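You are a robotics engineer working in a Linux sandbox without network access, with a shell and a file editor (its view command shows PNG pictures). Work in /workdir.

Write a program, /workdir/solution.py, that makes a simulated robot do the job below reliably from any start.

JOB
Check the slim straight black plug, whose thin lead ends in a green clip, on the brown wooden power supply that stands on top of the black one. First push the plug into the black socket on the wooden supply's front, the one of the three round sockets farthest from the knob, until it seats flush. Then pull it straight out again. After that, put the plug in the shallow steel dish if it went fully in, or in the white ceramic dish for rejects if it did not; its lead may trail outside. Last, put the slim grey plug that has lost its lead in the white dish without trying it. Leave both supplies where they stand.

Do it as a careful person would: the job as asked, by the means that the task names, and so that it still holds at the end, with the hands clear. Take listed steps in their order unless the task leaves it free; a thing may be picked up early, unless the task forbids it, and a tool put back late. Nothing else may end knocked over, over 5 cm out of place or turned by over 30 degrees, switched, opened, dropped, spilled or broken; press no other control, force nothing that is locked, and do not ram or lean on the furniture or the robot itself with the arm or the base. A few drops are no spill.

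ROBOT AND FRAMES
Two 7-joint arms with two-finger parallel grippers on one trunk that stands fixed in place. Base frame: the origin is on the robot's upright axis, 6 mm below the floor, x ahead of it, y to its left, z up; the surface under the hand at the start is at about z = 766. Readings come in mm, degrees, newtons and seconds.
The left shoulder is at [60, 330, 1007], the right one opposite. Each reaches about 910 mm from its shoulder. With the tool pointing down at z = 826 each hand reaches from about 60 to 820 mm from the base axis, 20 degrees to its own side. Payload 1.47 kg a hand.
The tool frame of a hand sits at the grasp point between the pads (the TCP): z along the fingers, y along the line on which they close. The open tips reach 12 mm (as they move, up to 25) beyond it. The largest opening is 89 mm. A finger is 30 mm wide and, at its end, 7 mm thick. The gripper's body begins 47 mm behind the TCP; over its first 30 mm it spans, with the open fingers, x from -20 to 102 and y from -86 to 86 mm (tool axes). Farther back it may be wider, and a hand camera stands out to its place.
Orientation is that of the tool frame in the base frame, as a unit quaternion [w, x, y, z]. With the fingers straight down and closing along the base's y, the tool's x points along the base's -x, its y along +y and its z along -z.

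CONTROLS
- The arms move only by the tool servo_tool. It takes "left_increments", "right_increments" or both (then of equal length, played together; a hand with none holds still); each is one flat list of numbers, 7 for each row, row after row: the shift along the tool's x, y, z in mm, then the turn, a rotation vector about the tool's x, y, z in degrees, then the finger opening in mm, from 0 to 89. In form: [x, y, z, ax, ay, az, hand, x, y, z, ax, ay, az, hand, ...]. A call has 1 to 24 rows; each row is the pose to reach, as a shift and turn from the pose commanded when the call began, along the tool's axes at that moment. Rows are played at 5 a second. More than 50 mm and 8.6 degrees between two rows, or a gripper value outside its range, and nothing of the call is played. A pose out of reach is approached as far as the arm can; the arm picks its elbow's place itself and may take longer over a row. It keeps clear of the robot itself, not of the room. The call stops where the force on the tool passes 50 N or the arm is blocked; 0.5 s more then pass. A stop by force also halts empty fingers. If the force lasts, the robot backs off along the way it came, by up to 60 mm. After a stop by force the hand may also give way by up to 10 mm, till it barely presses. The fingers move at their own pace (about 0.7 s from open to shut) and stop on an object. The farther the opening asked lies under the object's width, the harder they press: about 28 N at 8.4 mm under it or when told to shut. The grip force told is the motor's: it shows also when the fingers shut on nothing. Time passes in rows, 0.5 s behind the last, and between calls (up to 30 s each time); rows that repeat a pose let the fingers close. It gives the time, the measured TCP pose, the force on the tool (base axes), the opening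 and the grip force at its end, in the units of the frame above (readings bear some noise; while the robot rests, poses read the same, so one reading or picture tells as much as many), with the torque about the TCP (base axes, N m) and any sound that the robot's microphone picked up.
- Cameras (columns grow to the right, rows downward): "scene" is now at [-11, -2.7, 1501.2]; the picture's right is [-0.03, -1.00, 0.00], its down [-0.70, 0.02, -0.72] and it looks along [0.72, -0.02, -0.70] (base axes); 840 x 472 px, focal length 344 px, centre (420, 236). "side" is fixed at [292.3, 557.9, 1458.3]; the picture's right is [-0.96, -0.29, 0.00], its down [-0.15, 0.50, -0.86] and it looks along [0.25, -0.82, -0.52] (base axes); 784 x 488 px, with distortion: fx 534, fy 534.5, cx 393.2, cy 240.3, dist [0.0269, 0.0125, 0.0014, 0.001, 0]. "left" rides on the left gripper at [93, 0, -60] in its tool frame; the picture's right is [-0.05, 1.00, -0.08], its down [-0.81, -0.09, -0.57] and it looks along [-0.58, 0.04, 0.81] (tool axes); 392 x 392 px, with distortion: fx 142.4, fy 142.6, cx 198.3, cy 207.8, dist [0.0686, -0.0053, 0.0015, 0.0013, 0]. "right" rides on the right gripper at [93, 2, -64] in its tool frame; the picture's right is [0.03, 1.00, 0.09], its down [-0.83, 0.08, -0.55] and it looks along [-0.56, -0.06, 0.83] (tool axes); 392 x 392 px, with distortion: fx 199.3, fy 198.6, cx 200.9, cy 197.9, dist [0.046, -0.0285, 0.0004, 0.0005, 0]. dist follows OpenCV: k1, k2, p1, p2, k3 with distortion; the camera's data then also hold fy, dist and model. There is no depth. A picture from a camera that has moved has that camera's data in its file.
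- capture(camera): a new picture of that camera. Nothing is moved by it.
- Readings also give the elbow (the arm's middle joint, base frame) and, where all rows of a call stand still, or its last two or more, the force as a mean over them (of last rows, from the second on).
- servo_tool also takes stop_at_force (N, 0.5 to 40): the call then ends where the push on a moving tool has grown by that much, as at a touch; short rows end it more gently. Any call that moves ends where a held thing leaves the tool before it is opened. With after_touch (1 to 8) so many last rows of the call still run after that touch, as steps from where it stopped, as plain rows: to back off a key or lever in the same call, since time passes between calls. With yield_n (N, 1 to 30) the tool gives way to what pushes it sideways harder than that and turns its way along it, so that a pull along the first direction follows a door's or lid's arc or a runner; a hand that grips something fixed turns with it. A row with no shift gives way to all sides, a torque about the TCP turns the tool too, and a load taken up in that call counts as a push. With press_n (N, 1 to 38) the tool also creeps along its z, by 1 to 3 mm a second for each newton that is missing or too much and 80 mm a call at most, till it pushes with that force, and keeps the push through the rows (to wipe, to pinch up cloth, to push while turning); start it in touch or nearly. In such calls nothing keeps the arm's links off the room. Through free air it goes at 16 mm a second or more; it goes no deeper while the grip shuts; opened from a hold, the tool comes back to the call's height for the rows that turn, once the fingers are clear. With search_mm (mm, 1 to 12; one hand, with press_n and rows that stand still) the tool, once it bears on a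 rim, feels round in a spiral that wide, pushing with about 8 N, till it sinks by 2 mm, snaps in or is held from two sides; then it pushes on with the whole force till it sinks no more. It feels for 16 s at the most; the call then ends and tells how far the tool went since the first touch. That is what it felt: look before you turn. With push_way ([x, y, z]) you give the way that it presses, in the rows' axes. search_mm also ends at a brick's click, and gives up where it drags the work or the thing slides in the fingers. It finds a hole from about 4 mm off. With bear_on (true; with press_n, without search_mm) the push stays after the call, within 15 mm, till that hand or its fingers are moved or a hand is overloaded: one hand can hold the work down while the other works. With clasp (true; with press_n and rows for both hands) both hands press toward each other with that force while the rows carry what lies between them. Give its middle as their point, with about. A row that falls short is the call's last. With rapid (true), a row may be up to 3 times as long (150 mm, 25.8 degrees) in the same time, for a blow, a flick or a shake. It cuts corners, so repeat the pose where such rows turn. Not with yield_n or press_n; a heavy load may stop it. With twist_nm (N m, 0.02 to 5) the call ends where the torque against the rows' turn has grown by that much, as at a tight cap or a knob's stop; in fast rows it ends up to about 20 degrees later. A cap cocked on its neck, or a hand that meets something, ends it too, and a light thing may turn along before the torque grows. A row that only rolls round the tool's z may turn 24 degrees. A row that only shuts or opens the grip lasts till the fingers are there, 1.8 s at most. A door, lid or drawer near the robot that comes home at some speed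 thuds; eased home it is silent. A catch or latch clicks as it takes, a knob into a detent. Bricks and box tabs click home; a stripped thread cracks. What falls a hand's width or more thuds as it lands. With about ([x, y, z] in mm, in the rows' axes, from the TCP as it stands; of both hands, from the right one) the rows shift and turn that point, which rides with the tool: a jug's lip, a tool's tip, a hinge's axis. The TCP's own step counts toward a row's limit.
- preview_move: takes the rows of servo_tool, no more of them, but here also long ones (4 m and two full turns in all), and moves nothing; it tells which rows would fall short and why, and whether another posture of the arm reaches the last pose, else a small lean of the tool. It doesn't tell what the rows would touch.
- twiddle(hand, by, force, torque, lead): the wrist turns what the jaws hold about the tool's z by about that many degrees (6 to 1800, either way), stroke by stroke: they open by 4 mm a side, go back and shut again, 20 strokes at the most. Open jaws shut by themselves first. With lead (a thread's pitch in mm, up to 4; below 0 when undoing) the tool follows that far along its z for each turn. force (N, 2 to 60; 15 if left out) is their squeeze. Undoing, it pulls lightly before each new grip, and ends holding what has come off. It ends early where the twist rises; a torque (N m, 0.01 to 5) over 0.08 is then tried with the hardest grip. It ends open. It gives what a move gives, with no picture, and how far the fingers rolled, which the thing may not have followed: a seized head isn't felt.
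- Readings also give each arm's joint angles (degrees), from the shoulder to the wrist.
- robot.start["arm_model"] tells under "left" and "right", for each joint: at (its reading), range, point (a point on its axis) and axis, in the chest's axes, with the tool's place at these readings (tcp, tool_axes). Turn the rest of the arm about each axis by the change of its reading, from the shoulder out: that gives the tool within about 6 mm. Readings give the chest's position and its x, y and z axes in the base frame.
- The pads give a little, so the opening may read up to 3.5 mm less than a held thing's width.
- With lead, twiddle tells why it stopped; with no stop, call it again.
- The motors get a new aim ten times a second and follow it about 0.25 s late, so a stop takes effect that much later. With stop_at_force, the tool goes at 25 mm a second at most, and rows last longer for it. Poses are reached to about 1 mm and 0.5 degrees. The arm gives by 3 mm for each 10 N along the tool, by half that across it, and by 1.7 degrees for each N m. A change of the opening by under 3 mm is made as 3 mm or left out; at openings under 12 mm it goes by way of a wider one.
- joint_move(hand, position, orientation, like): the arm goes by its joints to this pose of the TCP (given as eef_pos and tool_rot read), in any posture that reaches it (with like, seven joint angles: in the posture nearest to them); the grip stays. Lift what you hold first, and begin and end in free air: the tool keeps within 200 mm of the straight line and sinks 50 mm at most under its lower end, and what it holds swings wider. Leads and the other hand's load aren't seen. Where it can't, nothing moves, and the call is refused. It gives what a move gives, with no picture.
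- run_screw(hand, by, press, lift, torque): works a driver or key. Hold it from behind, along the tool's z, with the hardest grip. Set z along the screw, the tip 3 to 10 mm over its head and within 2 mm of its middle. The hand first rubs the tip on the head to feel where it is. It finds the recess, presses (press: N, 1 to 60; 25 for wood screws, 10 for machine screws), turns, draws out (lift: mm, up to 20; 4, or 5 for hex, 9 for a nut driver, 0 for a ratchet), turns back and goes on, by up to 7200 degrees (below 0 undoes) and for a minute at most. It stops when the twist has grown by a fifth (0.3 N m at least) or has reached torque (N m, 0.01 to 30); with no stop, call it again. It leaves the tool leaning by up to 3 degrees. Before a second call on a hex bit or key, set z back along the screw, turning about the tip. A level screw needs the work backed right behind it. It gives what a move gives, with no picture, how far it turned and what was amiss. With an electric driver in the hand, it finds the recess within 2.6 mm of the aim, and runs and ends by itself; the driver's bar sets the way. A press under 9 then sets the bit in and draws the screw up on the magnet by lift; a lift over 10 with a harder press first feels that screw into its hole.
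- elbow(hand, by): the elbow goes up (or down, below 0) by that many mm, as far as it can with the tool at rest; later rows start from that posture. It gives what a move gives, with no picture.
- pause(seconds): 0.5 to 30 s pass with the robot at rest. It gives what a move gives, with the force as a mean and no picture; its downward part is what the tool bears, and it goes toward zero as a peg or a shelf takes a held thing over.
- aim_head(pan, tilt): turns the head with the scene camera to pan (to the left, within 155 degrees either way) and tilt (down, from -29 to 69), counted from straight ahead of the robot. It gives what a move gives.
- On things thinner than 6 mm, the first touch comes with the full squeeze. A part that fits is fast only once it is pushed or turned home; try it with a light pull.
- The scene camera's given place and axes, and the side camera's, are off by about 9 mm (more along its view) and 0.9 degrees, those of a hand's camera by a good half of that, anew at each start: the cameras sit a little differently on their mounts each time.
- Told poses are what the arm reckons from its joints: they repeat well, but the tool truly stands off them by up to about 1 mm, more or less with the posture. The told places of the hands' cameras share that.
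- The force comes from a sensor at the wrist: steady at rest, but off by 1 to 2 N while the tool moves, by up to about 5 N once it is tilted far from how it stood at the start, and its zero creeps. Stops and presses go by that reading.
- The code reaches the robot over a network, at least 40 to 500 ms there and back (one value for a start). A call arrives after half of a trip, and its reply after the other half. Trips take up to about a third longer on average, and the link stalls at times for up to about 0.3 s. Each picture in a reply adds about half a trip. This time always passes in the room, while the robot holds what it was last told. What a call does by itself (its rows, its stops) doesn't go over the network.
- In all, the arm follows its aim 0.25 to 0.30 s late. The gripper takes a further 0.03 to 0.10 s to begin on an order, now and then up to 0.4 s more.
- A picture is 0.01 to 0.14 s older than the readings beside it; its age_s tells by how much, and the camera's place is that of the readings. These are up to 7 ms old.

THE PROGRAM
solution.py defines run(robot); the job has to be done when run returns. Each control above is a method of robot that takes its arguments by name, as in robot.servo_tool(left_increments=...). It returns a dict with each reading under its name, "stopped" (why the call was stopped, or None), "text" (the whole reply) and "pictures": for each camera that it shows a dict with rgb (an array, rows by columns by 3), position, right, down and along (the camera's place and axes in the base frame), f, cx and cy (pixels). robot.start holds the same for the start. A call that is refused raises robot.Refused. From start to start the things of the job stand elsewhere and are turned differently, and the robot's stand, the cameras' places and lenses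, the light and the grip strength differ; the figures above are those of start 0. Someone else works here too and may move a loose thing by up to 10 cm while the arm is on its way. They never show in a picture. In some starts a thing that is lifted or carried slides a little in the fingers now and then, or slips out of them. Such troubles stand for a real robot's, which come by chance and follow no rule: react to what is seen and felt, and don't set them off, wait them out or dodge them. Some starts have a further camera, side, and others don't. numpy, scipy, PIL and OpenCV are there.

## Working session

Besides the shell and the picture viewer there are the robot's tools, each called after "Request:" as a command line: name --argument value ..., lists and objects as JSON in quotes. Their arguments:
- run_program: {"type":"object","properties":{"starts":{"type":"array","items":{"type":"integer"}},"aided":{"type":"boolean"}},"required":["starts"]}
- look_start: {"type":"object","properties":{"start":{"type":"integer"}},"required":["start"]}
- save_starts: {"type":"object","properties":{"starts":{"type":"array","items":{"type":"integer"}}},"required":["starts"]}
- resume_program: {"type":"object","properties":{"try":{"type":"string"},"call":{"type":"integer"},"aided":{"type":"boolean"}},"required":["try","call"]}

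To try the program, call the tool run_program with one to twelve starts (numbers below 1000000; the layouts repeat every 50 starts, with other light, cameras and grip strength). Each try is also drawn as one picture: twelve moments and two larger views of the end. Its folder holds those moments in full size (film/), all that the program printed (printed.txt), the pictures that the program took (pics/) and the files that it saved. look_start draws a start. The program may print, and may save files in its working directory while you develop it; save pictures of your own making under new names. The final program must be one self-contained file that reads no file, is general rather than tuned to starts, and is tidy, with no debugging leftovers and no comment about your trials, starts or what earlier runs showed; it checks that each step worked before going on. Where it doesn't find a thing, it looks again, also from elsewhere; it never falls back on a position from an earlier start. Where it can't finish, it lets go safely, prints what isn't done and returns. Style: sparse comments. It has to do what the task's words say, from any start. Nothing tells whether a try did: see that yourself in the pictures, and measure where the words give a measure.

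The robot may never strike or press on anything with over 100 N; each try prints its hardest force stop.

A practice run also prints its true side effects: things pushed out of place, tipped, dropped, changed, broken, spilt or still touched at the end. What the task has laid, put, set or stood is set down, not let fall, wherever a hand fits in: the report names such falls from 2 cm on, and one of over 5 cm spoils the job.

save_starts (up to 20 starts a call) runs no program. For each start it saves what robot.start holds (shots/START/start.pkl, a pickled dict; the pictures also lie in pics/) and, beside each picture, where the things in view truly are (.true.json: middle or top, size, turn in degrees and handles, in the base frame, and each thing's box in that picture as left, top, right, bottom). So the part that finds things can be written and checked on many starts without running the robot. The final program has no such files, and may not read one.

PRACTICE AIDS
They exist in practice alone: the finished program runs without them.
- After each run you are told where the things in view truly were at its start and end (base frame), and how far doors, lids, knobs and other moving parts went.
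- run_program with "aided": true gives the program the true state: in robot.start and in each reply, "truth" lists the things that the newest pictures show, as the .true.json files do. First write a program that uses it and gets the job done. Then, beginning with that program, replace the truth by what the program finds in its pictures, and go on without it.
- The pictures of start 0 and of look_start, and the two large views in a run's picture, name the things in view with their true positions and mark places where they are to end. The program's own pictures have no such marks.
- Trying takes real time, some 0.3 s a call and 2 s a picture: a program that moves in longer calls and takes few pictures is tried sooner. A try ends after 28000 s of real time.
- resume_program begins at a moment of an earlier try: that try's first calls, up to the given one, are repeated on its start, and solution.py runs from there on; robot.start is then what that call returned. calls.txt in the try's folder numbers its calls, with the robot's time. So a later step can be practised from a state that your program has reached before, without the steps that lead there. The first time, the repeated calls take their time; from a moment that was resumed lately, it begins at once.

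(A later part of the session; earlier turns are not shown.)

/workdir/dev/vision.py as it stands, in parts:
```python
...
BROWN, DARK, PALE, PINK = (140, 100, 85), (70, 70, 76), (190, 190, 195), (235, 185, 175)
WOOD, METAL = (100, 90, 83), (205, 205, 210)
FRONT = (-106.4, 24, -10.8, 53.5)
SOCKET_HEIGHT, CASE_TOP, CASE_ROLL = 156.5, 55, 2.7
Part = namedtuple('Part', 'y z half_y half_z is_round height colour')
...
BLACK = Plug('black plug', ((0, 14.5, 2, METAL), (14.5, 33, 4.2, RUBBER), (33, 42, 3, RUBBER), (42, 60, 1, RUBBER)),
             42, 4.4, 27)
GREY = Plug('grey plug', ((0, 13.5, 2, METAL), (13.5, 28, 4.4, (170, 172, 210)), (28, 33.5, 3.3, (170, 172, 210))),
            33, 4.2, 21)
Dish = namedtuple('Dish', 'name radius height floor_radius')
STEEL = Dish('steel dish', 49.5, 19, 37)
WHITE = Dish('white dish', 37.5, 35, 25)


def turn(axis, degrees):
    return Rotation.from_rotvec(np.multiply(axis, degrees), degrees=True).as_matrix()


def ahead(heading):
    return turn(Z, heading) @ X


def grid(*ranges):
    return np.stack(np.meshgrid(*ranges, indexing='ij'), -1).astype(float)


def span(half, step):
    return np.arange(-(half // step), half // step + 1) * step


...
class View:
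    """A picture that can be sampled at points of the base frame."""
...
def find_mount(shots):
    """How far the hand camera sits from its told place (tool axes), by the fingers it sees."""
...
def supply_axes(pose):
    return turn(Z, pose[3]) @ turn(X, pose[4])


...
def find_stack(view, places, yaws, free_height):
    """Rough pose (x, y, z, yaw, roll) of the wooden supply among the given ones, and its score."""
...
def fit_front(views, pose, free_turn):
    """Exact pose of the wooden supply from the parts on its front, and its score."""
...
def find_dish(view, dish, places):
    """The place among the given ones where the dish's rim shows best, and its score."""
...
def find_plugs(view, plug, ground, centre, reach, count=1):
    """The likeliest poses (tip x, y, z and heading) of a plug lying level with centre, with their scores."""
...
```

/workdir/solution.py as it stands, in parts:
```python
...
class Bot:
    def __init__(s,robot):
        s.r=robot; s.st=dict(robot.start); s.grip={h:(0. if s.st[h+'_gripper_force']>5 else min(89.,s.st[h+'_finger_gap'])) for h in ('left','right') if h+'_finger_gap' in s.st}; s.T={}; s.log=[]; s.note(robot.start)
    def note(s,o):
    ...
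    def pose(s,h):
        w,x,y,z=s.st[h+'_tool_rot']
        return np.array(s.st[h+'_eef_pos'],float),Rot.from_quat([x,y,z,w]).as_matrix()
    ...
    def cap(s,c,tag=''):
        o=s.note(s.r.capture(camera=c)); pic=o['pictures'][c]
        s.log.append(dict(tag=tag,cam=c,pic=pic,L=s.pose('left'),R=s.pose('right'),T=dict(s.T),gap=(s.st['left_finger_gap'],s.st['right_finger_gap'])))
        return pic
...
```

```bash
cd /workdir && cat dev/e8.py; head -c 5000 runs/009_start0/printed.txt; grep -n preview dev/e*.py | head -5; grep -h -i -m3 "fall short\|falls short\|would" runs/00*/printed.txt | cut -c1-500 | head
```

```text
def run(robot):
    b=Bot(robot); h='right'; b.note(robot.pause(seconds=.5)); b.grip={'left':0,'right':0}
    K=np.array([767.5,-99.5,922.7]); a=np.array([np.cos(np.radians(-2)),np.sin(np.radians(-2)),0]); R0=tool(-2,60)
    tip=R0.T@(a*48.7-[0,0,21.2])
    R=rot(a,48)@R0
    RL=tool(-42,72)@rot([0,0,1],-30)
    o=b.move('left',hold=12,press_n=30,push_way=list(RL.T@[0,0,-1]),bear_on=True); b.show('left')
    def tp(): p,Q=b.pose(h); return p+Q@tip-K
    def st(tag): 
        b.cap(h); print(tag,b.st['clock'],tp(),b.st['right_wrist_force'],b.st['left_wrist_force'],short(b,'straight black plug'),short(b,'wooden power supply'))
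    t=K-R@tip
    b.move(h,t-a*3,R); st('before')
    o=b.move(h,t+a*12,R,step=0.7,stop_at_force=3); st('touch')
    if tp()[0]<3:
        o=b.move(h,hold=4,press_n=6,search_mm=4,push_way=list(R.T@a)); print(extra(o)); st('search')
    for f in (8,15,22,28,34):
        o=b.move(h,hold=10,press_n=f,push_way=list(R.T@a),bear_on=True); print(extra(o)); st(f'press {f}')
    for i in range(30):
        o=b.note(robot.servo_tool(right_increments=[*(R.T@a*-3),0,0,0,0])); print('   ',tp(),b.st['right_wrist_force'],b.st['left_wrist_force'],extra(o))
        if tp()[0]<2: break
    st('out')
    b.save()
 t 35.7 p [790.9, -91.4, 1000.5] F [-9.1, 5.0, 29.7] M [0.12, 0.16, 0.15] gap 0.0 18.4 None
before 37.7 [-1.76 -0.24  0.15] [-1.0, 0.4, -1.3] [-8.5, 4.7, 29.9] ([743.0, -99.0, 923.0], -91.0, 90) ([850.0, -142.0, 940.0], -92.0, 2)
touch 42.5 [ 9.15 -0.05 -0.26] [-1.3, 1.6, -0.4] [-9.4, 4.0, 29.9] ([754.0, -98.0, 922.0], -90.0, 91) ([849.0, -143.0, 940.0], -92.0, 2)
[]
press 8 45.9 [ 9.55  0.18 -0.5 ] [-8.2, 1.1, 1.5] [-8.1, 4.0, 29.5] ([754.0, -98.0, 922.0], -90.0, 90) ([850.0, -143.0, 940.0], -92.0, 2)
[]
press 15 49.4 [10.16  0.54 -0.95] [-13.9, 0.5, 2.7] [-7.0, 3.3, 29.0] ([754.0, -98.0, 922.0], -90.0, 91) ([850.0, -143.0, 940.0], -92.0, 2)
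['heard: snap']
press 22 52.8 [13.15  1.16  0.22] [-21.3, -0.6, 5.7] [-1.8, 0.7, 28.4] ([757.0, -98.0, 923.0], -92.0, 90) ([851.0, -143.0, 941.0], -92.0, 3)
[]
press 28 56.2 [19.15  2.25 -0.93] [-25.2, 0.1, 5.6] [0.7, -0.3, 28.3] ([758.0, -98.0, 923.0], -93.0, 90) ([852.0, -144.0, 941.0], -92.0, 3)
[]
press 34 59.6 [22.6   1.97 -0.7 ] [-34.5, -0.4, 7.8] [8.5, -3.0, 28.2] ([761.0, -98.0, 924.0], -93.0, 89) ([855.0, -144.0, 941.0], -92.0, 3)
    [22.34  2.15 -0.91] [-27.9, 0.2, 5.7] [6.7, -2.3, 28.4] []
    [21.67  2.31 -1.34] [-19.4, 1.1, 2.3] [3.5, -0.9, 28.4] []
    [21.32  2.26 -1.61] [-13.8, 1.9, 0.9] [1.5, -0.4, 28.5] []
    [21.12  2.16 -1.61] [-5.6, 3.0, -0.5] [0.3, -0.2, 28.7] []
    [21.08  2.07 -1.5 ] [1.8, 4.2, -2.3] [0.1, -0.3, 29.0] []
    [21.08  1.85 -1.36] [9.5, 5.4, -4.2] [-0.8, 0.1, 29.1] []
    [19.27  0.76 -1.36] [12.9, 5.0, -4.8] [-5.0, 1.5, 29.5] []
    [11.29  0.2  -1.14] [-0.6, 2.3, -1.3] [-2.5, 0.7, 28.9] ['heard: pop']
    [ 7.96  1.12 -0.98] [-1.0, 0.7, -1.2] [-2.4, 0.7, 28.9] []
    [ 5.19  0.38 -1.61] [-0.5, 0.7, -1.6] [-2.4, 0.9, 28.9] []
    [ 2.36 -0.08 -1.28] [-0.4, 0.6, -1.4] [-2.6, 1.1, 28.8] []
    [-0.64  0.52 -0.58] [-0.4, 0.1, -1.5] [-2.3, 1.1, 28.9] []
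out 73.3 [-0.64  0.52 -0.58] [-0.4, 0.1, -1.5] [-2.3, 1.1, 28.9] ([738.0, -99.0, 923.0], -91.0, 88) ([853.0, -142.0, 940.0], -91.0, 3)
dev/e4.py:26:    print(robot.preview_move(right_increments=[*(R.T@a*30),0,0,0,0])['text'])
```

```bash
cd /workdir/dev && cat > motion.py <<'EOF'


class Setback(Exception):
    """A step did not work and may be tried again."""


def tool_axes(heading, lean):
    """The tool pointing down, leaning towards heading, with its camera on the upper side."""
    return turn(Z, heading) @ turn(Y, -lean) @ np.diag([1, -1, -1])


def finger_corners(axes):
    """The front and the rear corner of the shut fingertips, from the TCP."""
    return axes @ [15, 0, 25], axes @ [-15, 0, 25]


class Hand:
    def __init__(self, robot, readings, side):
        self.robot, self.readings, self.side = robot, readings, side
        self.opening = 89
        self.load = None
        self.mount = np.zeros(3)
        self.sounds = ''

    def read(self, name):
        return np.array(self.readings[f'{self.side}_{name}'], float)

    @property
    def place(self):
        return self.read('eef_pos')

    @property
    def axes(self):
        return Rotation.from_quat(np.roll(self.read('tool_rot'), -1)).as_matrix()

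    @property
    def force(self):
        return self.read('wrist_force')

    @property
    def gap(self):
        return float(self.read('finger_gap'))

    def view(self):
        self.readings.update(self.robot.capture(camera=self.side))
        return View(self.readings['pictures'][self.side], self.axes @ self.mount)

    def move(self, place=None, axes=None, opening=None, step=45, still=0, **options):
        """Go in a straight line; tells whether the move was stopped."""
        place = self.place if place is None else place
        axes = self.axes if axes is None else axes
        if opening is not None:
            self.opening = opening
        way = np.r_[(place - self.place) @ self.axes,
                    Rotation.from_matrix(self.axes.T @ axes).as_rotvec(degrees=True)]
        count = int(max(np.linalg.norm(way[:3]) / step, np.linalg.norm(way[3:]) / 8)) + 1
        shares = np.minimum(np.arange(1, count + still + 1) / count, 1)[:24]
        rows = [float(value) for share in shares for value in (*way * share, self.opening)]
        reply = self.robot.servo_tool(**{f'{self.side}_increments': rows}, **options)
        self.readings.update(reply)
        self.sounds += ' '.join(line for line in reply['text'].splitlines() if 'heard' in line)
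        if self.load and self.gap < 3:
            lost, self.load = self.load, None
            raise Setback(f'the {lost.name} left the fingers')
        if count > 24 and not reply['stopped']:
            return self.move(place, axes, None, step, still, **options)
        return bool(reply['stopped'])

    def shift(self, way, **options):
        return self.move(self.place + way, **options)

    def go(self, place, axes, opening=None, within=6):
        """Move through free air and make sure that the pose was reached."""
        for _ in range(3):
            stopped = self.move(place, axes, opening)
            off = np.linalg.norm(self.place - place) + 30 * np.linalg.norm(self.axes - axes)
            if off < within or stopped or off > 10:
                break
        if off > max(within, 6):
            raise Setback(f'the {self.side} hand did not reach {np.round(place)}')

    def touch(self, way, step=0.8, force=3):
        return self.shift(way, step=step, stop_at_force=force)

    def press(self, way, force, still, **options):
        return self.move(still=still, press_n=force, push_way=(way @ self.axes).tolist(), **options)


class Job:
    def __init__(self, robot):
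        self.robot = robot
        readings = dict(robot.start)
        self.left, self.right = Hand(robot, readings, 'left'), Hand(robot, readings, 'right')
        self.table = ROUGH_TABLE
        self.supply = None
        self.seen = {}
        self.tip = None
        self.grip_lean = 0
        self.seated = None

    def park_left(self):
        self.left.move(np.array([300, 330, 1200]), tool_axes(180, 0))

    def find_supply(self):
        hand = self.right
        self.park_left()
        hand.move(np.array([330, -380, 1200]), tool_axes(90, 0), 89)
        self.robot.aim_head(pan=-3, tilt=46)
        view = View(self.robot.capture(camera='scene')['pictures']['scene'])
        places = grid(np.arange(500, 950, 8), np.arange(-450, 350, 8), [self.table + SOCKET_HEIGHT])
        pose, score = find_stack(view, places, (-15, 0, 15), False)
        trace('scene stack', pose, score)

        def look_from(offset, lean, opening):
            hand.move(pose[:3] + turn(Z, pose[3]) @ offset, tool_axes(pose[3], lean), opening, still=2)
            return hand.view()

        view = look_from([-210, -40, 50], 75, 89)
        pose, score = find_stack(view, pose[:3] + grid(span(85, 5), span(40, 5), span(25, 5)), [pose[3]], True)
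        trace('hand stack', pose, score)
        hand.mount = np.zeros(3)
        shots = [(look_from(offset, 65, opening), (hand.place, hand.axes), hand.gap)
                 for offset, opening in (([-150, -30, 0], 89), ([-105, -30, -35], 50))]
        hand.mount, score = find_mount(shots)
        trace('mount', hand.mount, score)
        views = [view for view, *_ in shots]
        for view in views:
            view.eye += hand.axes @ hand.mount
        pose[:3] += hand.axes @ hand.mount
        pose, score = fit_front(views[:1], pose, True)
        trace('front', pose, score)
        self.supply, score = fit_front(views + [look_from([-100, 30, -35], 65, 20)], pose, True)
        trace('front', self.supply, score)
        self.table = self.supply[2] - SOCKET_HEIGHT
        hand.shift(-80 * ahead(pose[3]) + 50 * Z)

    def on_table(self, point, height=0):
        return np.array([point[0], point[1], self.table + height])

    def rise(self, height=SAFE_HEIGHT):
        if self.right.place[2] < self.table + height - 5:
            self.right.move(self.on_table(self.right.place, height), step=25)

    def look_down(self, point, height, back):
        self.rise()
        self.right.move(self.on_table(point, height) - back * Y, tool_axes(90, 33))
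        return self.right.view()

    def sightings(self, view, thing, centre, reach):
        if isinstance(thing, Dish):
            return [find_dish(view, thing, self.on_table(centre) + grid(span(reach, 3), span(reach, 3), [0]))]
        return find_plugs(view, thing, WOOD, self.on_table(centre, thing.radius), reach, 2)

    def survey(self, things):
        found = {thing: [] for thing in things}
        for y in (50, -150, -350):
            view = self.look_down([440, y], 190, 130)
            for thing in things:
                found[thing] += self.sightings(view, thing, [440, y], 220)
        for thing in things:
            found[thing].sort(key=lambda item: -item[1])
            trace('survey', thing.name, found[thing][:4])
            self.seen[thing] = found[thing][0][0]

    def grasp_pose(self, plug, pose, lean):
        """Where the hand has to be to pinch the plug's body with its fingertips on the ground."""
        axes = tool_axes(pose[3], lean)
        front, rear = finger_corners(axes)
        way = ahead(pose[3])
        back = front @ way + BARE_LENGTH if lean else plug.middle
        return pose[:3] - back * way - (rear[2] + plug.radius) * Z, axes

    def pick(self, plug, lean):
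        hand = self.right
        pose = self.seen[plug]
        self.rise()
        for height, reach, opening in ((70, 60, 30), (22, 12, 20)):
            place, axes = self.grasp_pose(plug, pose, lean)
            hand.go(place + height * Z - (0 if lean else height * 0.6 + 25) * ahead(pose[3]), axes, opening)
            pose, score = find_plugs(hand.view(), plug, WOOD, pose[:3] - 20 * ahead(pose[3]), reach)[0]
            trace('close', plug.name, pose, score)
        self.seen[plug] = pose
        place, axes = self.grasp_pose(plug, pose, lean)
        if not lean:
            hand.go(place + 20 * Z, axes)
        hand.go(place + 6 * Z, axes, within=0.6)
        touched = hand.touch(-14 * Z)
        trace('touch', touched, hand.place - place)
        hand.move(opening=0, still=3)
        trace('grip', hand.gap, hand.place - place, hand.force)
        if not 5 < hand.gap < 10:
            raise Setback(f'the {plug.name} is not in the fingers')
        hand.load, self.grip_lean = plug, lean
        tip = pose[:3] - hand.place
        tip[2] = finger_corners(hand.axes)[1][2] + plug.radius
        self.tip = tip @ hand.axes * [1, 0, 1]
        peek('gripped')
        self.rise()

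    def hold_supply(self):
        hand = self.left
        spot = self.supply[:3] + supply_axes(self.supply) @ [28, -6, CASE_TOP]
        reach = spot - [60, 330, 0]
        axes = tool_axes(np.degrees(np.arctan2(reach[1], reach[0])) - 12, 72) @ turn(Z, -30)
        place = spot - finger_corners(axes)[1]
        hand.move(np.array([430, 220, 1130]), tool_axes(-100, 30), 0)
        hand.go(place + 20 * Z - 120 * axes[:, 2], axes)
        hand.go(place + 12 * Z, axes)
        idle = hand.force
        touched = hand.touch(-24 * Z, 1.2, 4)
        trace('left touch', touched, hand.place - place)
        for _ in range(3):
            hand.press(-Z, 30, 11, bear_on=True)
            trace('left press', hand.force - idle, hand.place - place)
            if (hand.force - idle)[2] > 24:
                return
        raise Setback('the supply is not held down')

    def release_supply(self):
        hand = self.left
        hand.shift(30 * Z, step=4)
        hand.shift(-120 * hand.axes[:, 2])
        hand.move(np.array([430, 220, 1130]), tool_axes(-100, 30))
        self.park_left()

    def aim_plug(self, depth, within=6):
        axes = turn(ahead(self.supply[3]), PLUG_ROLL) @ tool_axes(self.supply[3], self.grip_lean)
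        self.right.go(self.supply[:3] + depth * ahead(self.supply[3]) - axes @ self.tip, axes, within=within)

    def depth(self):
        return (self.right.place + self.right.axes @ self.tip - self.supply[:3]) @ ahead(self.supply[3])

    def try_plug(self):
        hand = self.right
        self.rise(170)
        self.aim_plug(-70)
        self.hold_supply()
        views = [hand.view()]
        self.aim_plug(-22)
        views.append(hand.view())
        self.supply, score = fit_front(views, self.supply, False)
        trace('refit', self.supply, score)
        way = ahead(self.supply[3])
        self.aim_plug(-5, within=0.5)
        idle = hand.force
        hand.sounds = ''
        state = lambda tag: trace(tag, (hand.place + hand.axes @ self.tip - self.supply[:3]) @ turn(Z, self.supply[3]), hand.force - idle, self.left.force, hand.sounds)
        state('before')
        hand.touch(17 * way)
        state('touch')
        peek('touch')
        if self.depth() < 5:
            hand.press(way, 8, 3, search_mm=4)
            state('search')
            peek('search')
        for _ in range(20):
            hand.shift(1.2 * way, still=1)
            state('push')
            if 'snap' in hand.sounds or (idle - hand.force) @ way > 33:
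                break
        self.seated = 'snap' in hand.sounds
        peek('pushed')
        for _ in range(20):
            hand.shift(-3 * way)
            state('pull')
            if self.depth() < 0:
                break
        hand.shift(-70 * way)
        self.release_supply()

    def put(self, dish, heading, lean):
        hand = self.right
        plug = hand.load
        view = self.look_down(self.seen[dish], 120, 85)
        centre, score = self.sightings(view, dish, self.seen[dish], 110)[0]
        trace('dish', dish.name, centre, score)
        self.seen[dish] = centre
        axes = tool_axes(heading, lean)
        middle = axes @ (self.tip - plug.length / 2 * (X @ tool_axes(0, self.grip_lean))) if lean else 0
        place = self.on_table(centre - middle, 2.5 - finger_corners(axes)[1][2])
        hand.go(place + (dish.height + 25) * Z, axes)
        hand.go(place + 16 * Z, axes)
        touched = hand.touch(-23 * Z, 1)
        trace('set down', touched, hand.place - place)
        hand.load = None
        hand.move(opening=15, still=2)
        self.rise()
        view = self.look_down(centre, 80, 70)
        trace('in dish', find_plugs(view, plug, PALE, centre + (2.5 + plug.radius) * Z, 30))


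def run(robot):
    job = Job(robot)
    job.find_supply()
    job.survey([STEEL, WHITE, GREY, BLACK])
    job.pick(BLACK, GRIP_LEAN)
    job.try_plug()
    job.put(STEEL, 90, 48) if job.seated else job.put(WHITE, 90, 20)
    job.pick(GREY, 0)
    job.put(WHITE, 60, 0)
    job.rise(250)
EOF
python - <<'EOF'
s=open('/workdir/dev/vision.py').read()
s=s.replace("""WHITE = Dish('white dish', 37.5, 35, 25)
""","""WHITE = Dish('white dish', 37.5, 35, 25)

ROUGH_TABLE = 762
SAFE_HEIGHT = 100
GRIP_LEAN, PLUG_ROLL, BARE_LENGTH = 55, 48, 15.5
""").replace("156.5, 55","156, 55")
open('/workdir/dev/vision.py','w').write(s)
EOF
cat > wrap.py <<'EOF'


# ---- development wrapper ----
import pickle, sys, traceback, time
np.set_printoptions(precision=2, suppress=True, linewidth=200, legacy='1.25')
_P = None
class _Proxy:
    def __init__(s, r):
        s.r = r; s.start = r.start; s.Refused = r.Refused; s.st = dict(r.start); s.T = {}; s.log = []; s.n = 0; s.out = open('trace.txt', 'w'); s.note(r.start)
    def note(s, o):
        s.st.update(o)
        t = o.get('truth')
        if t and o.get('pictures'):
            for x in (t['things'] if isinstance(t, dict) else t): s.T[x['name']] = dict(x, n=s.n)
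    def pose(s, h):
        return np.array(s.st[h + '_eef_pos'], float), Rotation.from_quat(np.roll(s.st[h + '_tool_rot'], -1)).as_matrix()
    def __getattr__(s, name):
        def call(tag=None, **kw):
            o = getattr(s.r, name)(**kw); s.n += 1; s.note(o)
            ex = [l for l in o['text'].split('\n') if l and not l.startswith(('left', 'right', 'chest', 'head', 'clock'))]
            if name == 'capture':
                f = sys._getframe(1); names = []
                while f and len(names) < 3: names.append(f.f_code.co_name); f = f.f_back
                s.log.append(dict(tag=tag or '/'.join(names), n=s.n, cam=kw['camera'], pic=o['pictures'][kw['camera']], L=s.pose('left'), R=s.pose('right'), T=dict(s.T), gap=(s.st['left_finger_gap'], s.st['right_finger_gap'])))
            elif ex and 'as much as was asked' not in ex[0]: trace('   >>', name, ' | '.join(ex)[:330])
            return {k: v for k, v in o.items() if k != 'truth'}
        return call
def trace(*a):
    print(f"[{_P.n} p{len(_P.log) - 1} t{_P.st['clock']:.0f}]", *[round(float(x), 2) if isinstance(x, (float, np.floating)) else x for x in a], file=_P.out, flush=True)
def peek(tag):
    if not _P.T: return
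    _P.capture(tag=tag, camera='right'); p, R = _P.pose('right')
    t = min((_P.T[n] for n in ('straight black plug', 'straight grey plug') if n in _P.T), key=lambda t: np.linalg.norm(t['centre'] - p))
    w = _P.T['wooden power supply']
    trace('   TRUTH', tag, t['name'][9:14], t['centre'], t['yaw'], t['tilt'], 'in tool', (t['centre'] - p) @ R, 'fresh' if t['n'] == _P.n else 'OLD', 'supply', w['centre'], w['yaw'])
_run = run
def run(robot):
    global _P
    _P = _Proxy(robot); t0 = time.process_time()
    try: _run(_P)
    except Exception: trace(traceback.format_exc()[-600:]); print(traceback.format_exc()[-200:])
    trace('end cpu', time.process_time() - t0)
    pickle.dump(_P.log, open('log.pkl', 'wb'))
EOF
cat > ../mk.sh <<'EOF'
#!/bin/sh
cd /workdir && cat dev/vision.py dev/motion.py $1 dev/wrap.py > solution.py && python -c "import solution"
EOF
chmod +x ../mk.sh && ../mk.sh
```

```text
(no output)
```

Request:
run_program --starts '[1,7]' --aided true

```text
start 1: the program ran to its end; ended at 147 s after 95 calls; force stops 0; side effects: none; picture: runs/011_start1/film.png
truly, at the start (base frame, mm): straight black plug middle [497.0, -40.0, 771.0], turned 2.0 degrees; wooden power supply middle [832.0, -73.0, 940.0], turned -91.0 degrees; steel parts dish middle [413.0, -182.0, 776.0], turned 144.0 degrees; straight grey plug middle [446.0, 43.0, 770.0], turned -82.0 degrees; white solvent dish middle [289.0, 146.0, 784.0], turned -94.0 degrees
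truly, at the end (base frame, mm): straight black plug middle [411.0, -182.0, 775.0], turned 2.0 degrees; wooden power supply middle [833.0, -73.0, 940.0], turned -91.0 degrees; steel parts dish middle [413.0, -182.0, 776.0], turned 144.0 degrees; straight grey plug middle [292.0, 150.0, 774.0], turned -31.0 degrees; white solvent dish middle [289.0, 146.0, 784.0], turned -94.0 degrees; flux tub middle [570.0, -8.0, 783.0], turned -135.0 degrees; test pin lead middle [591.0, 194.0, 768.0]; thin green-clip lead middle [486.0, -184.0, 772.0]; yellow test pin middle [548.0, 290.0, 770.0], turned 151.0 degrees; green test clip middle [428.0, -254.0, 771.0], turned -135.0 degrees; usb test socket middle [559.0, 317.0, 770.0], turned 175.0 degrees; black crocodile clip middle [596.0, 288.0, 770.0], turned -144.0 degrees
truly, parts that move: wooden supply switch turns from -12 (shut) to 12 (open) degrees: -12 at the start, -12 to -12 on the way, -12 at the end; wooden supply knob turns from -135 (shut) to 135 (open) degrees: -135 at the start, -135 to -135 on the way, -135 at the end; voltage knob turns from -135 (shut) to 135 (open) degrees: -135 at the start, -135 to -135 on the way, -135 at the end; iron temperature wheel turns from -125 (shut) to 125 (open) degrees: 25 at the start, 25 to 25 on the way, 25 at the end; dc supply switch turns from -12 (shut) to 12 (open) degrees: -12 at the start, -12 to -12 on the way, -12 at the end; nipper handle turns from 0 (shut) to 30 (open) degrees: 29.8 at the start, 29.8 to 29.8 on the way, 29.8 at the end; tweezer leaf turns from 0 (shut) to 3 (open) degrees: 3.2 at the start, 3.2 to 3.2 on the way, 3.2 at the end

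start 7: the program ran to its end; ended at 79 s after 39 calls; force stops 0; side effects: wood supply is still touched; wood plug black is still touched; picture: runs/011_start7/film.png
truly, at the start (base frame, mm): straight black plug middle [561.0, -79.0, 761.0], turned -4.0 degrees; wooden power supply middle [891.0, -150.0, 930.0], turned -97.0 degrees; steel parts dish middle [373.0, -99.0, 766.0], turned -167.0 degrees; straight grey plug middle [511.0, 1.0, 760.0], turned -100.0 degrees; white solvent dish middle [396.0, 9.0, 773.0], turned -106.0 degrees
truly, at the end (base frame, mm): straight black plug middle [722.0, -83.0, 913.0], turned -98.0 degrees; wooden power supply middle [893.0, -149.0, 930.0], turned -97.0 degrees; steel parts dish middle [373.0, -99.0, 766.0], turned -167.0 degrees; straight grey plug middle [511.0, 1.0, 760.0], turned -100.0 degrees; white solvent dish middle [396.0, 9.0, 773.0], turned -106.0 degrees; wooden supply switch middle [798.0, -177.0, 949.0], turned to -12.0 degrees (shut -12.0, open 12.0); wooden supply knob middle [794.0, -180.0, 921.0], turned to -135.0 degrees (shut -135.0, open 135.0); voltage knob middle [794.0, -165.0, 807.0], turned to -135.0 degrees (shut -135.0, open 135.0); dc power supply middle [868.0, -136.0, 825.0], turned -94.0 degrees; flux tub middle [692.0, -32.0, 772.0], turned -137.0 degrees; iron temperature wheel middle [707.0, -187.0, 775.0], turned to 25.0 degrees (shut -125.0, open 125.0); angled black plug middle [797.0, -103.0, 769.0], turned -94.0 degrees; angled red plug middle [795.0, -133.0, 769.0], turned -94.0 degrees; red supply lead middle [766.0, -33.0, 761.0]; thin green-clip lead middle [563.0, -173.0, 812.0]; dc supply switch middle [795.0, -165.0, 777.0], turned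 to -12.0 degrees (shut -12.0, open 12.0)
truly, parts that move: wooden supply switch turns from -12 (shut) to 12 (open) degrees: -12 at the start, -12 to -12 on the way, -12 at the end; wooden supply knob turns from -135 (shut) to 135 (open) degrees: -135 at the start, -135 to -135 on the way, -135 at the end; voltage knob turns from -135 (shut) to 135 (open) degrees: -135 at the start, -135 to -135 on the way, -135 at the end; iron temperature wheel turns from -125 (shut) to 125 (open) degrees: 25 at the start, 25 to 25 on the way, 25 at the end; dc supply switch turns from -12 (shut) to 12 (open) degrees: -12 at the start, -12 to -12 on the way, -12 at the end; nipper handle turns from 0 (shut) to 30 (open) degrees: 29.8 at the start, 29.8 to 29.8 on the way, 29.8 at the end; tweezer leaf turns from 0 (shut) to 3 (open) degrees: 3.2 at the start, 3.2 to 3.2 on the way, 3.2 at the end
 try_plug
    self.hold_supply()
    ~~~~~~~~~~~~~~~~^^
  File "solution.py", line 486, in hold_supply
    raise Setback('the supply is not held down')
<run_path>.Setback: the supply is not held down
```

```bash
cd /workdir && cat runs/011_start1/trace.txt | cut -c1-260; echo; grep -v survey runs/011_start7/trace.txt | cut -c1-330 | head -30
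```

```text
[4 p0 t7] scene stack [758.25 -35.67 918.    -0.18   2.7 ] 0.9
[6 p1 t12] hand stack [755.89 -37.07 915.9    0.59   2.7 ] 0.91
[10 p3 t15] mount [ 4.5 -7.  -6.8] 0.28
[10 p3 t15] front [745.79 -29.41 923.25   0.33   3.34] 0.7
[12 p4 t18] front [746.96 -29.73 921.85  -0.63   2.49] 0.65
[19 p7 t33] survey steel dish [(array([ 411.5 , -182.5 ,  765.85]), 1.0939509138289782), (array([ 411.5 , -185.5 ,  765.85]), 0.82365848794243), (array([278.5 , 146.  , 765.85]), 0.5985431113315365)]
[19 p7 t33] survey white dish [(array([287.5 , 146.5 , 765.85]), 1.0018977310129416), (array([ 424.5 , -201.  ,  765.85]), 0.7726603498716325), (array([ 416.  , -196.5 ,  765.85]), 0.6852155319192603)]
[19 p7 t33] survey grey plug [(array([459.72,  45.85, 770.05,   7.66]), 0.91197574), (array([459.91,  46.22, 770.05,   6.24]), 0.82859766), (array([405.8 , 182.21, 770.05, 181.61]), 0.8081566), (array([494.46, -20.09, 770.05,  92.39]), 0.7727095)]
[19 p7 t33] survey black plug [(array([494.47, -18.66, 770.25,  91.7 ]), 0.86491877), (array([494.26, -17.56, 770.25,  91.64]), 0.76057273), (array([419.36, 182.41, 770.25, 181.59]), 0.6798269), (array([ 549.52, -432.46,  770.25,  278.85]), 0.65035015)]
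[21 p8 t38] close black plug [495.44 -18.32 770.25  91.88] 0.84
[23 p9 t40] close black plug [495.66 -18.08 770.25  92.08] 0.83
[27 p9 t45] touch True [0.22 0.63 0.83]
[28 p9 t47] grip 7.2 [0.22 0.63 0.83] [ 0.2 -0.9 -3.5]
[29 p10 t47]    TRUTH gripped black [497.0, -40.0, 771.0] 2.0 90 in tool [-5.56  0.27 30.83] fresh supply [832.0, -73.0, 940.0] -91.0
[36 p10 t63] left touch True [-1.01  0.    4.48]
[37 p10 t66] left press [-10.2   5.9  29.3] [-1.61  0.5   3.88]
[40 p12 t68] refit [747.24 -29.74 922.01  -0.63   2.49] 0.61
[43 p12 t72] before [-4.21  0.29  0.11] [0. 0. 0.] [-11.6   6.2  30.4] 
[44 p12 t75] touch [1.09 0.65 0.11] [-0.4 -0.4  0.4] [-11.2   6.1  30.4] 
[45 p13 t75]    TRUTH touch black [727.0, -29.0, 922.0] -90.0 90 in tool [-5.07  0.16 31.26] fresh supply [833.0, -73.0, 940.0] -91.0
[46 p13 t78]    >> servo_tool the right tool went since the first touch: [9.8, -0.9, 0.4] | stopped in row 4 (right hand): it sank and bears again, or is held from two sides; the commanded pose is now the measured one
[46 p13 t78] search [10.4   0.91  0.22] [-1.6 -1.1  0.5] [-10.7   6.2  30.4] 
[47 p14 t78]    TRUTH search black [736.0, -30.0, 922.0] -92.0 90 in tool [-4.99  1.06 30.81] fresh supply [833.0, -73.0, 940.0] -91.0
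[48 p14 t79] push [10.51  0.75 -0.03] [-2.5 -1.3  0.6] [-10.3   6.2  29.9] 
[49 p14 t80] push [10.69  1.06  0.06] [-6.7 -2.5  1.1] [-9.2  6.4 30. ] 
[50 p14 t82] push [10.79  1.16  0.16] [-7.1 -2.7  1. ] [-8.8  6.5 29.9] 
[51 p14 t82] push [11.04  1.24  0.2 ] [-11.3  -3.7   1.3] [-7.5  6.6 29.6] 
[52 p14 t84]    >> servo_tool heard: snap
[52 p14 t84] push [12.18  1.21  0.7 ] [-11.5  -4.3   1.3] [-7.4  6.9 30.1] heard: snap
[53 p15 t84]    TRUTH pushed black [738.0, -30.0, 923.0] -92.0 89 in tool [-4.58  0.87 30.78] fresh supply [834.0, -72.0, 940.0] -91.0
[54 p15 t84] pull [12.12  0.97  0.53] [-5.9 -2.6  1.2] [-8.   6.6 29.9] heard: snap
[55 p15 t85] pull [12.28  0.43  0.31] [ 1.1 -0.6 -0.3] [-9.4  6.3 30.2] heard: snap
[56 p15 t86] pull [11.79  0.19 -0.13] [ 8.3  1.3 -0.7] [-10.9   5.9  30.3] heard: snap
[57 p15 t88]    >> servo_tool heard: pop
[57 p15 t88] pull [ 5.19  1.4  -0.64] [-0.7  0.8 -1.8] [-10.4   5.5  30. ] heard: snapheard: pop
[58 p15 t89] pull [1.59 1.52 0.42] [ 0.2 -0.1  0. ] [-10.2   5.6  30.1] heard: snapheard: pop
[59 p15 t90] pull [-1.2   1.19 -0.18] [0.1 0.1 0. ] [-10.1   5.8  30. ] heard: snapheard: pop
[66 p16 t105] dish steel dish [ 412.   -182.5   765.85] 1.1
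[69 p16 t112] set down True [0.5  0.15 2.48]
[73 p17 t115] in dish [(array([ 410.35, -158.98,  772.75,   89.82]), 0.8554686)]
[76 p18 t120] close grey plug [461.69  45.29 770.05   7.85] 0.92
[78 p19 t121] close grey plug [461.3   45.18 770.05   7.61] 0.89
[82 p19 t126] touch True [0.02 0.7  0.55]
[83 p19 t128] grip 8.4 [0.02 0.7  0.55] [ 0.2  0.2 -0.3]
[84 p20 t128]    TRUTH gripped grey  [446.0, 43.0, 770.0] -83.0 90 in tool [ 5.32  0.71 21.43] fresh supply [833.0, -73.0, 940.0] -91.0
[87 p21 t133] dish white dish [288.5  146.5  765.85] 1.07
[90 p21 t140] set down True [-0.5   0.9   1.85]
[94 p22 t144] in dish [(array([276.07, 124.65, 772.55, 239.76]), 0.5834706)]
[95 p22 t146] end cpu 15.4

[4 p0 t7] scene stack [823.38 -83.12 918.    -5.98   2.7 ] 0.91
[6 p1 t12] hand stack [ 814.07 -105.05  917.23   -7.08    2.7 ] 0.91
[10 p3 t16] mount [-5.1 -1.6  3.7] 0.21
[10 p3 t16] front [811.29 -99.83 912.83  -9.73   1.88] 0.67
[12 p4 t19] front [811.59 -99.92 911.85  -9.97   1.53] 0.7
[21 p8 t40] close black plug [562.6  -58.8  760.25  84.79] 0.85
[23 p9 t41] close black plug [562.84 -58.32 760.25  84.88] 0.88
[27 p9 t48] touch True [-0.16 -0.38  0.02]
[28 p9 t50] grip 7.3 [-0.16 -0.38  0.02] [-0.2 -0.1  0.1]
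[29 p10 t50]    TRUTH gripped black [561.0, -79.0, 761.0] -4.0 90 in tool [-3.81  0.16 32.15] fresh supply [891.0, -150.0, 930.0] -97.0
[36 p10 t68] left touch True [-0.38  0.69  4.85]
[37 p10 t71]    >> servo_tool stops so far: 1 | stopped in row 12 (left hand): the arm was blocked (hand on something outside); the commanded pose is now the measured one
[37 p10 t71] left press [0.9 0.  2.4] [0.12 0.99 3.85]
[38 p10 t75]    >> servo_tool stops so far: 2 | stopped in row 12 (left hand): the arm was blocked (hand on something outside); the commanded pose is now the measured one
[38 p10 t75] left press [0.1 0.7 2.9] [0.92 1.69 2.95]
[39 p10 t78]    >> servo_tool stops so far: 3 | stopped in row 12 (left hand): the arm was blocked (hand on something outside); the commanded pose is now the measured one
[39 p10 t78] left press [0.1 0.5 2.9] [3.32 3.69 1.95]
[39 p10 t78] Traceback (most recent call last):
  File "solution.py", line 610, in run
    try: _run(_P)
         ~~~~^^^^
  File "solution.py", line 566, in run
    job.try_plug()
    ~~~~~~~~~~~~^^
  File "solution.py", line 506, in try_plug
    self.hold_supply()
    ~~~~~~~~~~~~~~~~^^
  File "solution.py", line 486, in hold_supply
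    raise Setback('the supply is not held down')
<run_path>.Setback: the supply is not held down
```

View /workdir/runs/011_start1/film.png

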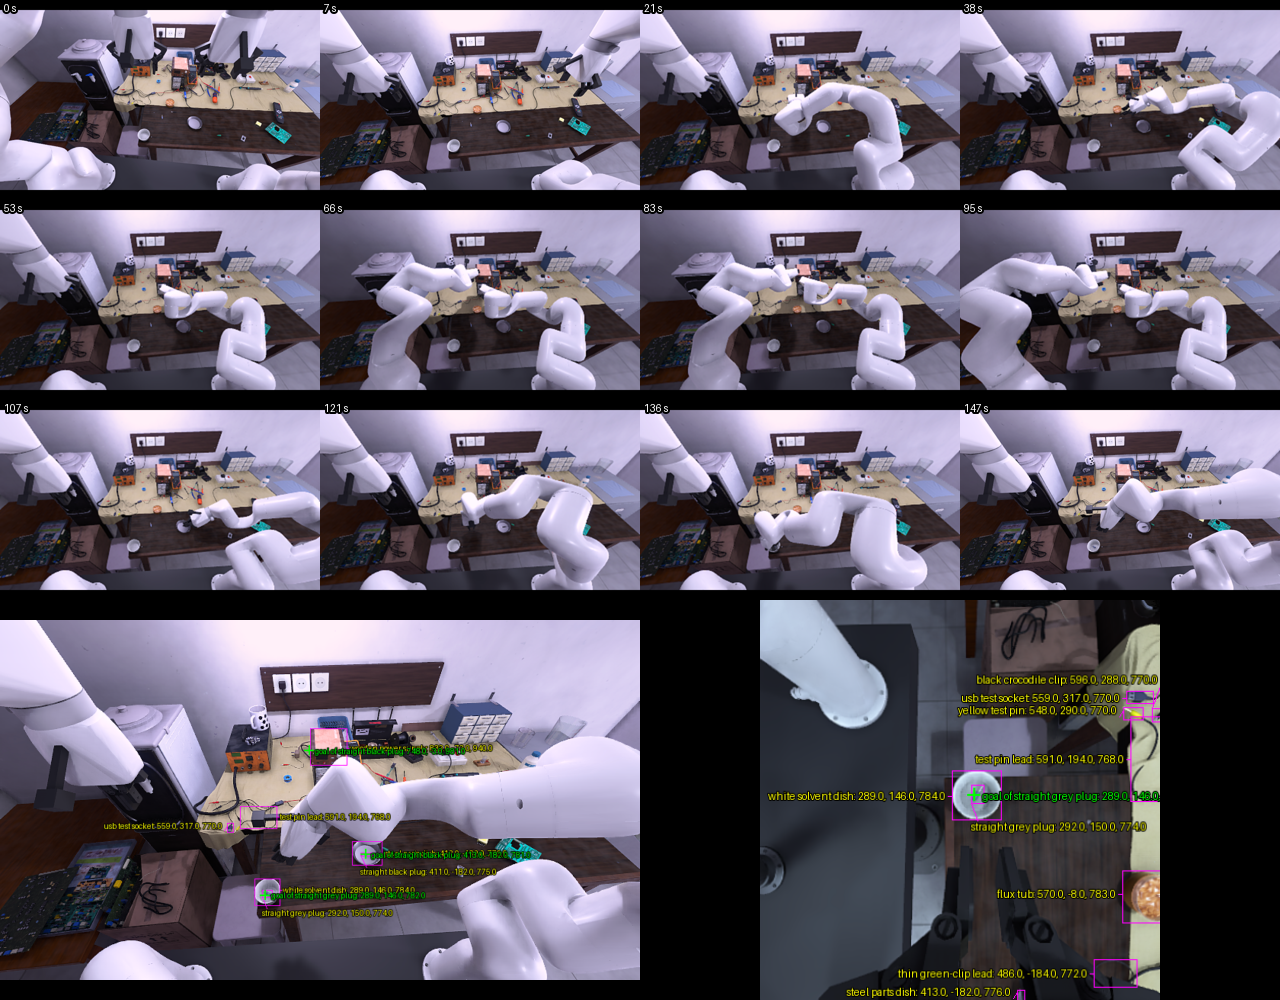

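```bash
cd /workdir && cat > dev/x1.py <<'EOF'

def run(robot):
    job=Job(robot); h=job.left; h.readings.update(robot.pause(seconds=.5)); h.opening=0
    p0=h.place; trace(p0,h.readings['left_joint angles'],h.readings['left_elbow'])
    trace(robot.preview_move(left_increments=[0,0,10,0,0,0,0, 0,0,40,0,0,0,0, 0,0,100,0,0,0,0])['text'])
    o=robot.preview_move(left_increments=[0,0,-10,0,0,0,0]); trace({k:v for k,v in o.items() if k!='pictures'})
    for i in range(14):
        s=h.shift(-1.5*Z,still=1); trace(i,h.place-p0,h.force)
        if s: break
    for f in (15,22,26):
        h.press(-Z,f,11,bear_on=True); trace(f,h.place-p0,h.force)
EOF
./mk.sh dev/x1.py
```

```text
(no output)
```

Request:
resume_program --try "011_start7" --call 36 --aided true

```text
start 7: the program ran to its end; ended at 95 s after 20 calls; force stops 0; side effects: wood supply is still touched; wood plug black is still touched; picture: runs/012_start7/film.png
truly, at the start (base frame, mm): straight black plug middle [561.0, -79.0, 761.0], turned -4.0 degrees; wooden power supply middle [891.0, -150.0, 930.0], turned -97.0 degrees; steel parts dish middle [373.0, -99.0, 766.0], turned -167.0 degrees; straight grey plug middle [511.0, 1.0, 760.0], turned -100.0 degrees; white solvent dish middle [396.0, 9.0, 773.0], turned -106.0 degrees
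truly, at the end (base frame, mm): straight black plug middle [721.0, -83.0, 914.0], turned -98.0 degrees; wooden power supply middle [891.0, -150.0, 930.0], turned -97.0 degrees; steel parts dish middle [373.0, -99.0, 766.0], turned -167.0 degrees; straight grey plug middle [511.0, 1.0, 760.0], turned -100.0 degrees; white solvent dish middle [396.0, 9.0, 773.0], turned -106.0 degrees; wooden supply switch middle [796.0, -178.0, 945.0], turned to -12.0 degrees (shut -12.0, open 12.0); wooden supply knob middle [793.0, -180.0, 917.0], turned to -135.0 degrees (shut -135.0, open 135.0); voltage knob middle [794.0, -165.0, 807.0], turned to -135.0 degrees (shut -135.0, open 135.0); flux tub middle [692.0, -32.0, 772.0], turned -137.0 degrees; dc power supply middle [868.0, -136.0, 825.0], turned -94.0 degrees; iron temperature wheel middle [707.0, -187.0, 775.0], turned to 25.0 degrees (shut -125.0, open 125.0); angled black plug middle [797.0, -103.0, 769.0], turned -94.0 degrees; angled red plug middle [795.0, -133.0, 769.0], turned -94.0 degrees; red supply lead middle [766.0, -33.0, 761.0]; thin green-clip lead middle [563.0, -172.0, 813.0]; dc supply switch middle [795.0, -165.0, 777.0], turned to -12.0 degrees (shut -12.0, open 12.0)
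truly, parts that move: wooden supply switch turns from -12 (shut) to 12 (open) degrees: -12 at the start, -12 to -12 on the way, -12 at the end; wooden supply knob turns from -135 (shut) to 135 (open) degrees: -135 at the start, -135 to -135 on the way, -135 at the end; voltage knob turns from -135 (shut) to 135 (open) degrees: -135 at the start, -135 to -135 on the way, -135 at the end; tweezer leaf turns from 0 (shut) to 3 (open) degrees: 3.2 at the start, 3.2 to 3.2 on the way, 3.2 at the end; nipper handle turns from 0 (shut) to 30 (open) degrees: 29.8 at the start, 29.8 to 29.8 on the way, 29.8 at the end; iron temperature wheel turns from -125 (shut) to 125 (open) degrees: 25 at the start, 25 to 25 on the way, 25 at the end; dc supply switch turns from -12 (shut) to 12 (open) degrees: -12 at the start, -12 to -12 on the way, -12 at the end
```

```bash
cd /workdir && cat runs/012*/trace.txt | cut -c1-700
```

```text
[1 p-1 t69] [827.9 -92.9 991.6] [34.6, 61.5, -9.7, 46.8, 96.8, 14.0, -62.2] [296.9, 177.0, 1101.1]
[2 p-1 t69] left hand would fall short: row 2, 3 (row 2: the arm is stretched; short by 13.0 mm and 0.0 degrees; no clear posture reaches the last pose from here)
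[3 p-1 t69]    >> preview_move every row is in reach
[3 p-1 t69] {'stopped': None, 'text': 'every row is in reach', 'every row is in reach': ''}
[4 p-1 t70] 0 [-0.1  0.  -0.1] [-0.8  0.6  2.4]
[5 p-1 t72] 1 [-0.1  0.  -0.1] [-1.   0.7  3.1]
[6 p-1 t73] 2 [-0.1  0.1 -0.1] [-0.9  1.   3.9]
[7 p-1 t74] 3 [-0.1  0.  -0.2] [-2.1  2.2  5.6]
[8 p-1 t75] 4 [-0.1  0.  -0.2] [-1.9  1.3  6.1]
[9 p-1 t76] 5 [-0.1  0.  -0.3] [-2.6  1.3  7.8]
[10 p-1 t77] 6 [-0.1  0.1 -0.3] [-2.5  1.1  8.4]
[11 p-1 t78] 7 [-0.2  0.1 -0.3] [-3.4  1.5  9.9]
[12 p-1 t80] 8 [-0.2  0.1 -0.3] [-3.6  1.6 10.7]
[13 p-1 t81] 9 [-0.2  0.1 -0.4] [-4.3  2.1 12.2]
[14 p-1 t82] 10 [-0.2  0.2 -0.4] [-4.2  2.2 13.5]
[15 p-1 t83] 11 [-0.2  0.2 -0.4] [-4.7  2.4 13.6]
[16 p-1 t84] 12 [-0.2  0.2 -0.5] [-5.   2.8 15.1]
[17 p-1 t85] 13 [-0.3  0.2 -0.5] [-5.6  3.1 16.1]
[18 p-1 t88] 15 [-0.2  0.2 -0.5] [-5.1  2.8 15.3]
[19 p-1 t92] 22 [-0.3  0.2 -0.7] [-7.8  4.6 21.9]
[20 p-1 t95] 26 [-0.3  0.3 -0.8] [-9.7  6.  26.3]
[20 p-1 t95] end cpu 0.06
```

```bash
cd /workdir && cat > dev/x1.py <<'EOF'

def run(robot):
    job=Job(robot); h=job.left; h.readings.update(robot.pause(seconds=.5)); h.opening=0
    p0=h.place
    way=-Z-0.15*ahead(-30); way/=np.linalg.norm(way)
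    h.shift(20*way,step=4,still=2); trace(20,h.place-p0,h.force)
    for i in range(14):
        s=h.shift(3*way,still=1); trace(23+3*i,h.place-p0,h.force)
        if s: break
    for f in (25,27,29):
        h.press(way,f,11,bear_on=True); trace(f,h.place-p0,h.force)
EOF
./mk.sh dev/x1.py
```

```text
(no output)
```

Request:
resume_program --try "011_start7" --call 36

```text
start 7: the program ran to its end; ended at 88 s after 10 calls; force stops 0; side effects: wood supply is still touched; wood plug black is still touched; picture: runs/013_start7/film.png
truly, at the start (base frame, mm): straight black plug middle [561.0, -79.0, 761.0], turned -4.0 degrees; wooden power supply middle [891.0, -150.0, 930.0], turned -97.0 degrees; steel parts dish middle [373.0, -99.0, 766.0], turned -167.0 degrees; straight grey plug middle [511.0, 1.0, 760.0], turned -100.0 degrees; white solvent dish middle [396.0, 9.0, 773.0], turned -106.0 degrees
truly, at the end (base frame, mm): straight black plug middle [722.0, -84.0, 913.0], turned -98.0 degrees; wooden power supply middle [891.0, -150.0, 930.0], turned -97.0 degrees; steel parts dish middle [373.0, -99.0, 766.0], turned -167.0 degrees; straight grey plug middle [511.0, 1.0, 760.0], turned -100.0 degrees; white solvent dish middle [396.0, 9.0, 773.0], turned -106.0 degrees; wooden supply switch middle [795.0, -178.0, 945.0], turned to -12.0 degrees (shut -12.0, open 12.0); wooden supply knob middle [793.0, -180.0, 917.0], turned to -135.0 degrees (shut -135.0, open 135.0); voltage knob middle [794.0, -165.0, 807.0], turned to -135.0 degrees (shut -135.0, open 135.0); dc power supply middle [868.0, -136.0, 825.0], turned -94.0 degrees; flux tub middle [692.0, -32.0, 772.0], turned -137.0 degrees; iron temperature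 wheel middle [707.0, -187.0, 775.0], turned to 25.0 degrees (shut -125.0, open 125.0); angled black plug middle [797.0, -103.0, 769.0], turned -94.0 degrees; angled red plug middle [795.0, -133.0, 769.0], turned -94.0 degrees; red supply lead middle [766.0, -33.0, 761.0]; thin green-clip lead middle [563.0, -173.0, 812.0]; dc supply switch middle [795.0, -165.0, 777.0], turned to -12.0 degrees (shut -12.0, open 12.0)
truly, parts that move: wooden supply switch turns from -12 (shut) to 12 (open) degrees: -12 at the start, -12 to -12 on the way, -12 at the end; wooden supply knob turns from -135 (shut) to 135 (open) degrees: -135 at the start, -135 to -135 on the way, -135 at the end; voltage knob turns from -135 (shut) to 135 (open) degrees: -135 at the start, -135 to -135 on the way, -135 at the end; iron temperature wheel turns from -125 (shut) to 125 (open) degrees: 25 at the start, 25 to 25 on the way, 25 at the end; dc supply switch turns from -12 (shut) to 12 (open) degrees: -12 at the start, -12 to -12 on the way, -12 at the end
```

```bash
cd /workdir && cat runs/013*/trace.txt | cut -c1-300
```

```text
[2 p-1 t71] 20 [-0.8  0.5 -0.7] [ 1.5 -0.7 15. ]
[3 p-1 t72] 23 [-0.9  0.6 -0.8] [ 4.  -1.4 17.1]
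[4 p-1 t73] 26 [-1.   0.6 -0.9] [ 3.3 -0.9 19.3]
[5 p-1 t75] 29 [-1.1  0.6 -0.9] [ 2.9 -0.2 20.5]
[6 p-1 t76] 32 [-1.2  0.7 -1.1] [ 5.8 -1.9 22.7]
[7 p-1 t77]    >> servo_tool stops so far: 1 | stopped in row 2 (left hand): the arm was blocked (hand on something outside); the commanded pose is now the measured one
[7 p-1 t77] 35 [-0.9  0.9 -1.2] [-0.4 -0.1  0.4]
[8 p-1 t80]    >> servo_tool stops so far: 1
[8 p-1 t80] 25 [-2.   1.5 -2. ] [ 4.2 -0.8 23.7]
[9 p-1 t84]    >> servo_tool stops so far: 2 | stopped in row 12 (left hand): the arm was blocked (hand on something outside); the commanded pose is now the measured one
[9 p-1 t84] 27 [-0.5  1.4 -2.2] [-0.5  0.2  1.9]
[10 p-1 t88]    >> servo_tool stops so far: 3 | stopped in row 12 (left hand): the arm was blocked (hand on something outside); the commanded pose is now the measured one
[10 p-1 t88] 29 [-1.3  1.7 -3.6] [-0.3 -0.1  2.1]
[10 p-1 t88] end cpu 0.05
```

```bash
cd /workdir && python - <<'EOF'
s=open('dev/motion.py').read()
old=s[s.index("        for _ in range(3):\n            hand.press(-Z, 30"):s.index("        raise Setback('the supply is not held down')")]
new='''        # The stretched arm pushes outward as it bears down, so the push leans back a little.
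        way = turn(Z, heading) @ turn(Y, 6) @ -Z
        for moment in (19500, 17000, 15000):
            force = min(moment / np.linalg.norm(reach[:2]), 26)
            hand.press(way, force, 11, bear_on=True)
            trace('left press', force, hand.force - idle, hand.place - place)
            if (hand.force - idle)[2] > 0.7 * force:
                return
'''
s=s.replace(old,new)
s=s.replace("""        axes = tool_axes(np.degrees(np.arctan2(reach[1], reach[0])) - 12, 72) @ turn(Z, -30)
""","""        heading = np.degrees(np.arctan2(reach[1], reach[0]))
        axes = tool_axes(heading - 12, 72) @ turn(Z, -30)
""")
s=s.replace("trace('survey', thing.name, found[thing][:4])","trace('survey', thing.name, *[(p[:2].round().tolist(), round(float(q), 2)) for p, q in found[thing][:4]])")
s=s.replace("        views = [hand.view()]\n        self.aim_plug(-22)","        peek('carried')\n        views = [hand.view()]\n        self.aim_plug(-22)")
s=s.replace("        touched = hand.touch(-23 * Z, 1)","        peek('over dish')\n        touched = hand.touch(-23 * Z, 1)")
open('dev/motion.py','w').write(s)
EOF
python -c "
import sys; sys.path.insert(0,'dev')
from vision import *; print(turn(Y,6)@-Z)"; ./mk.sh
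```

```text
[-0.10452846  0.         -0.9945219 ]
```

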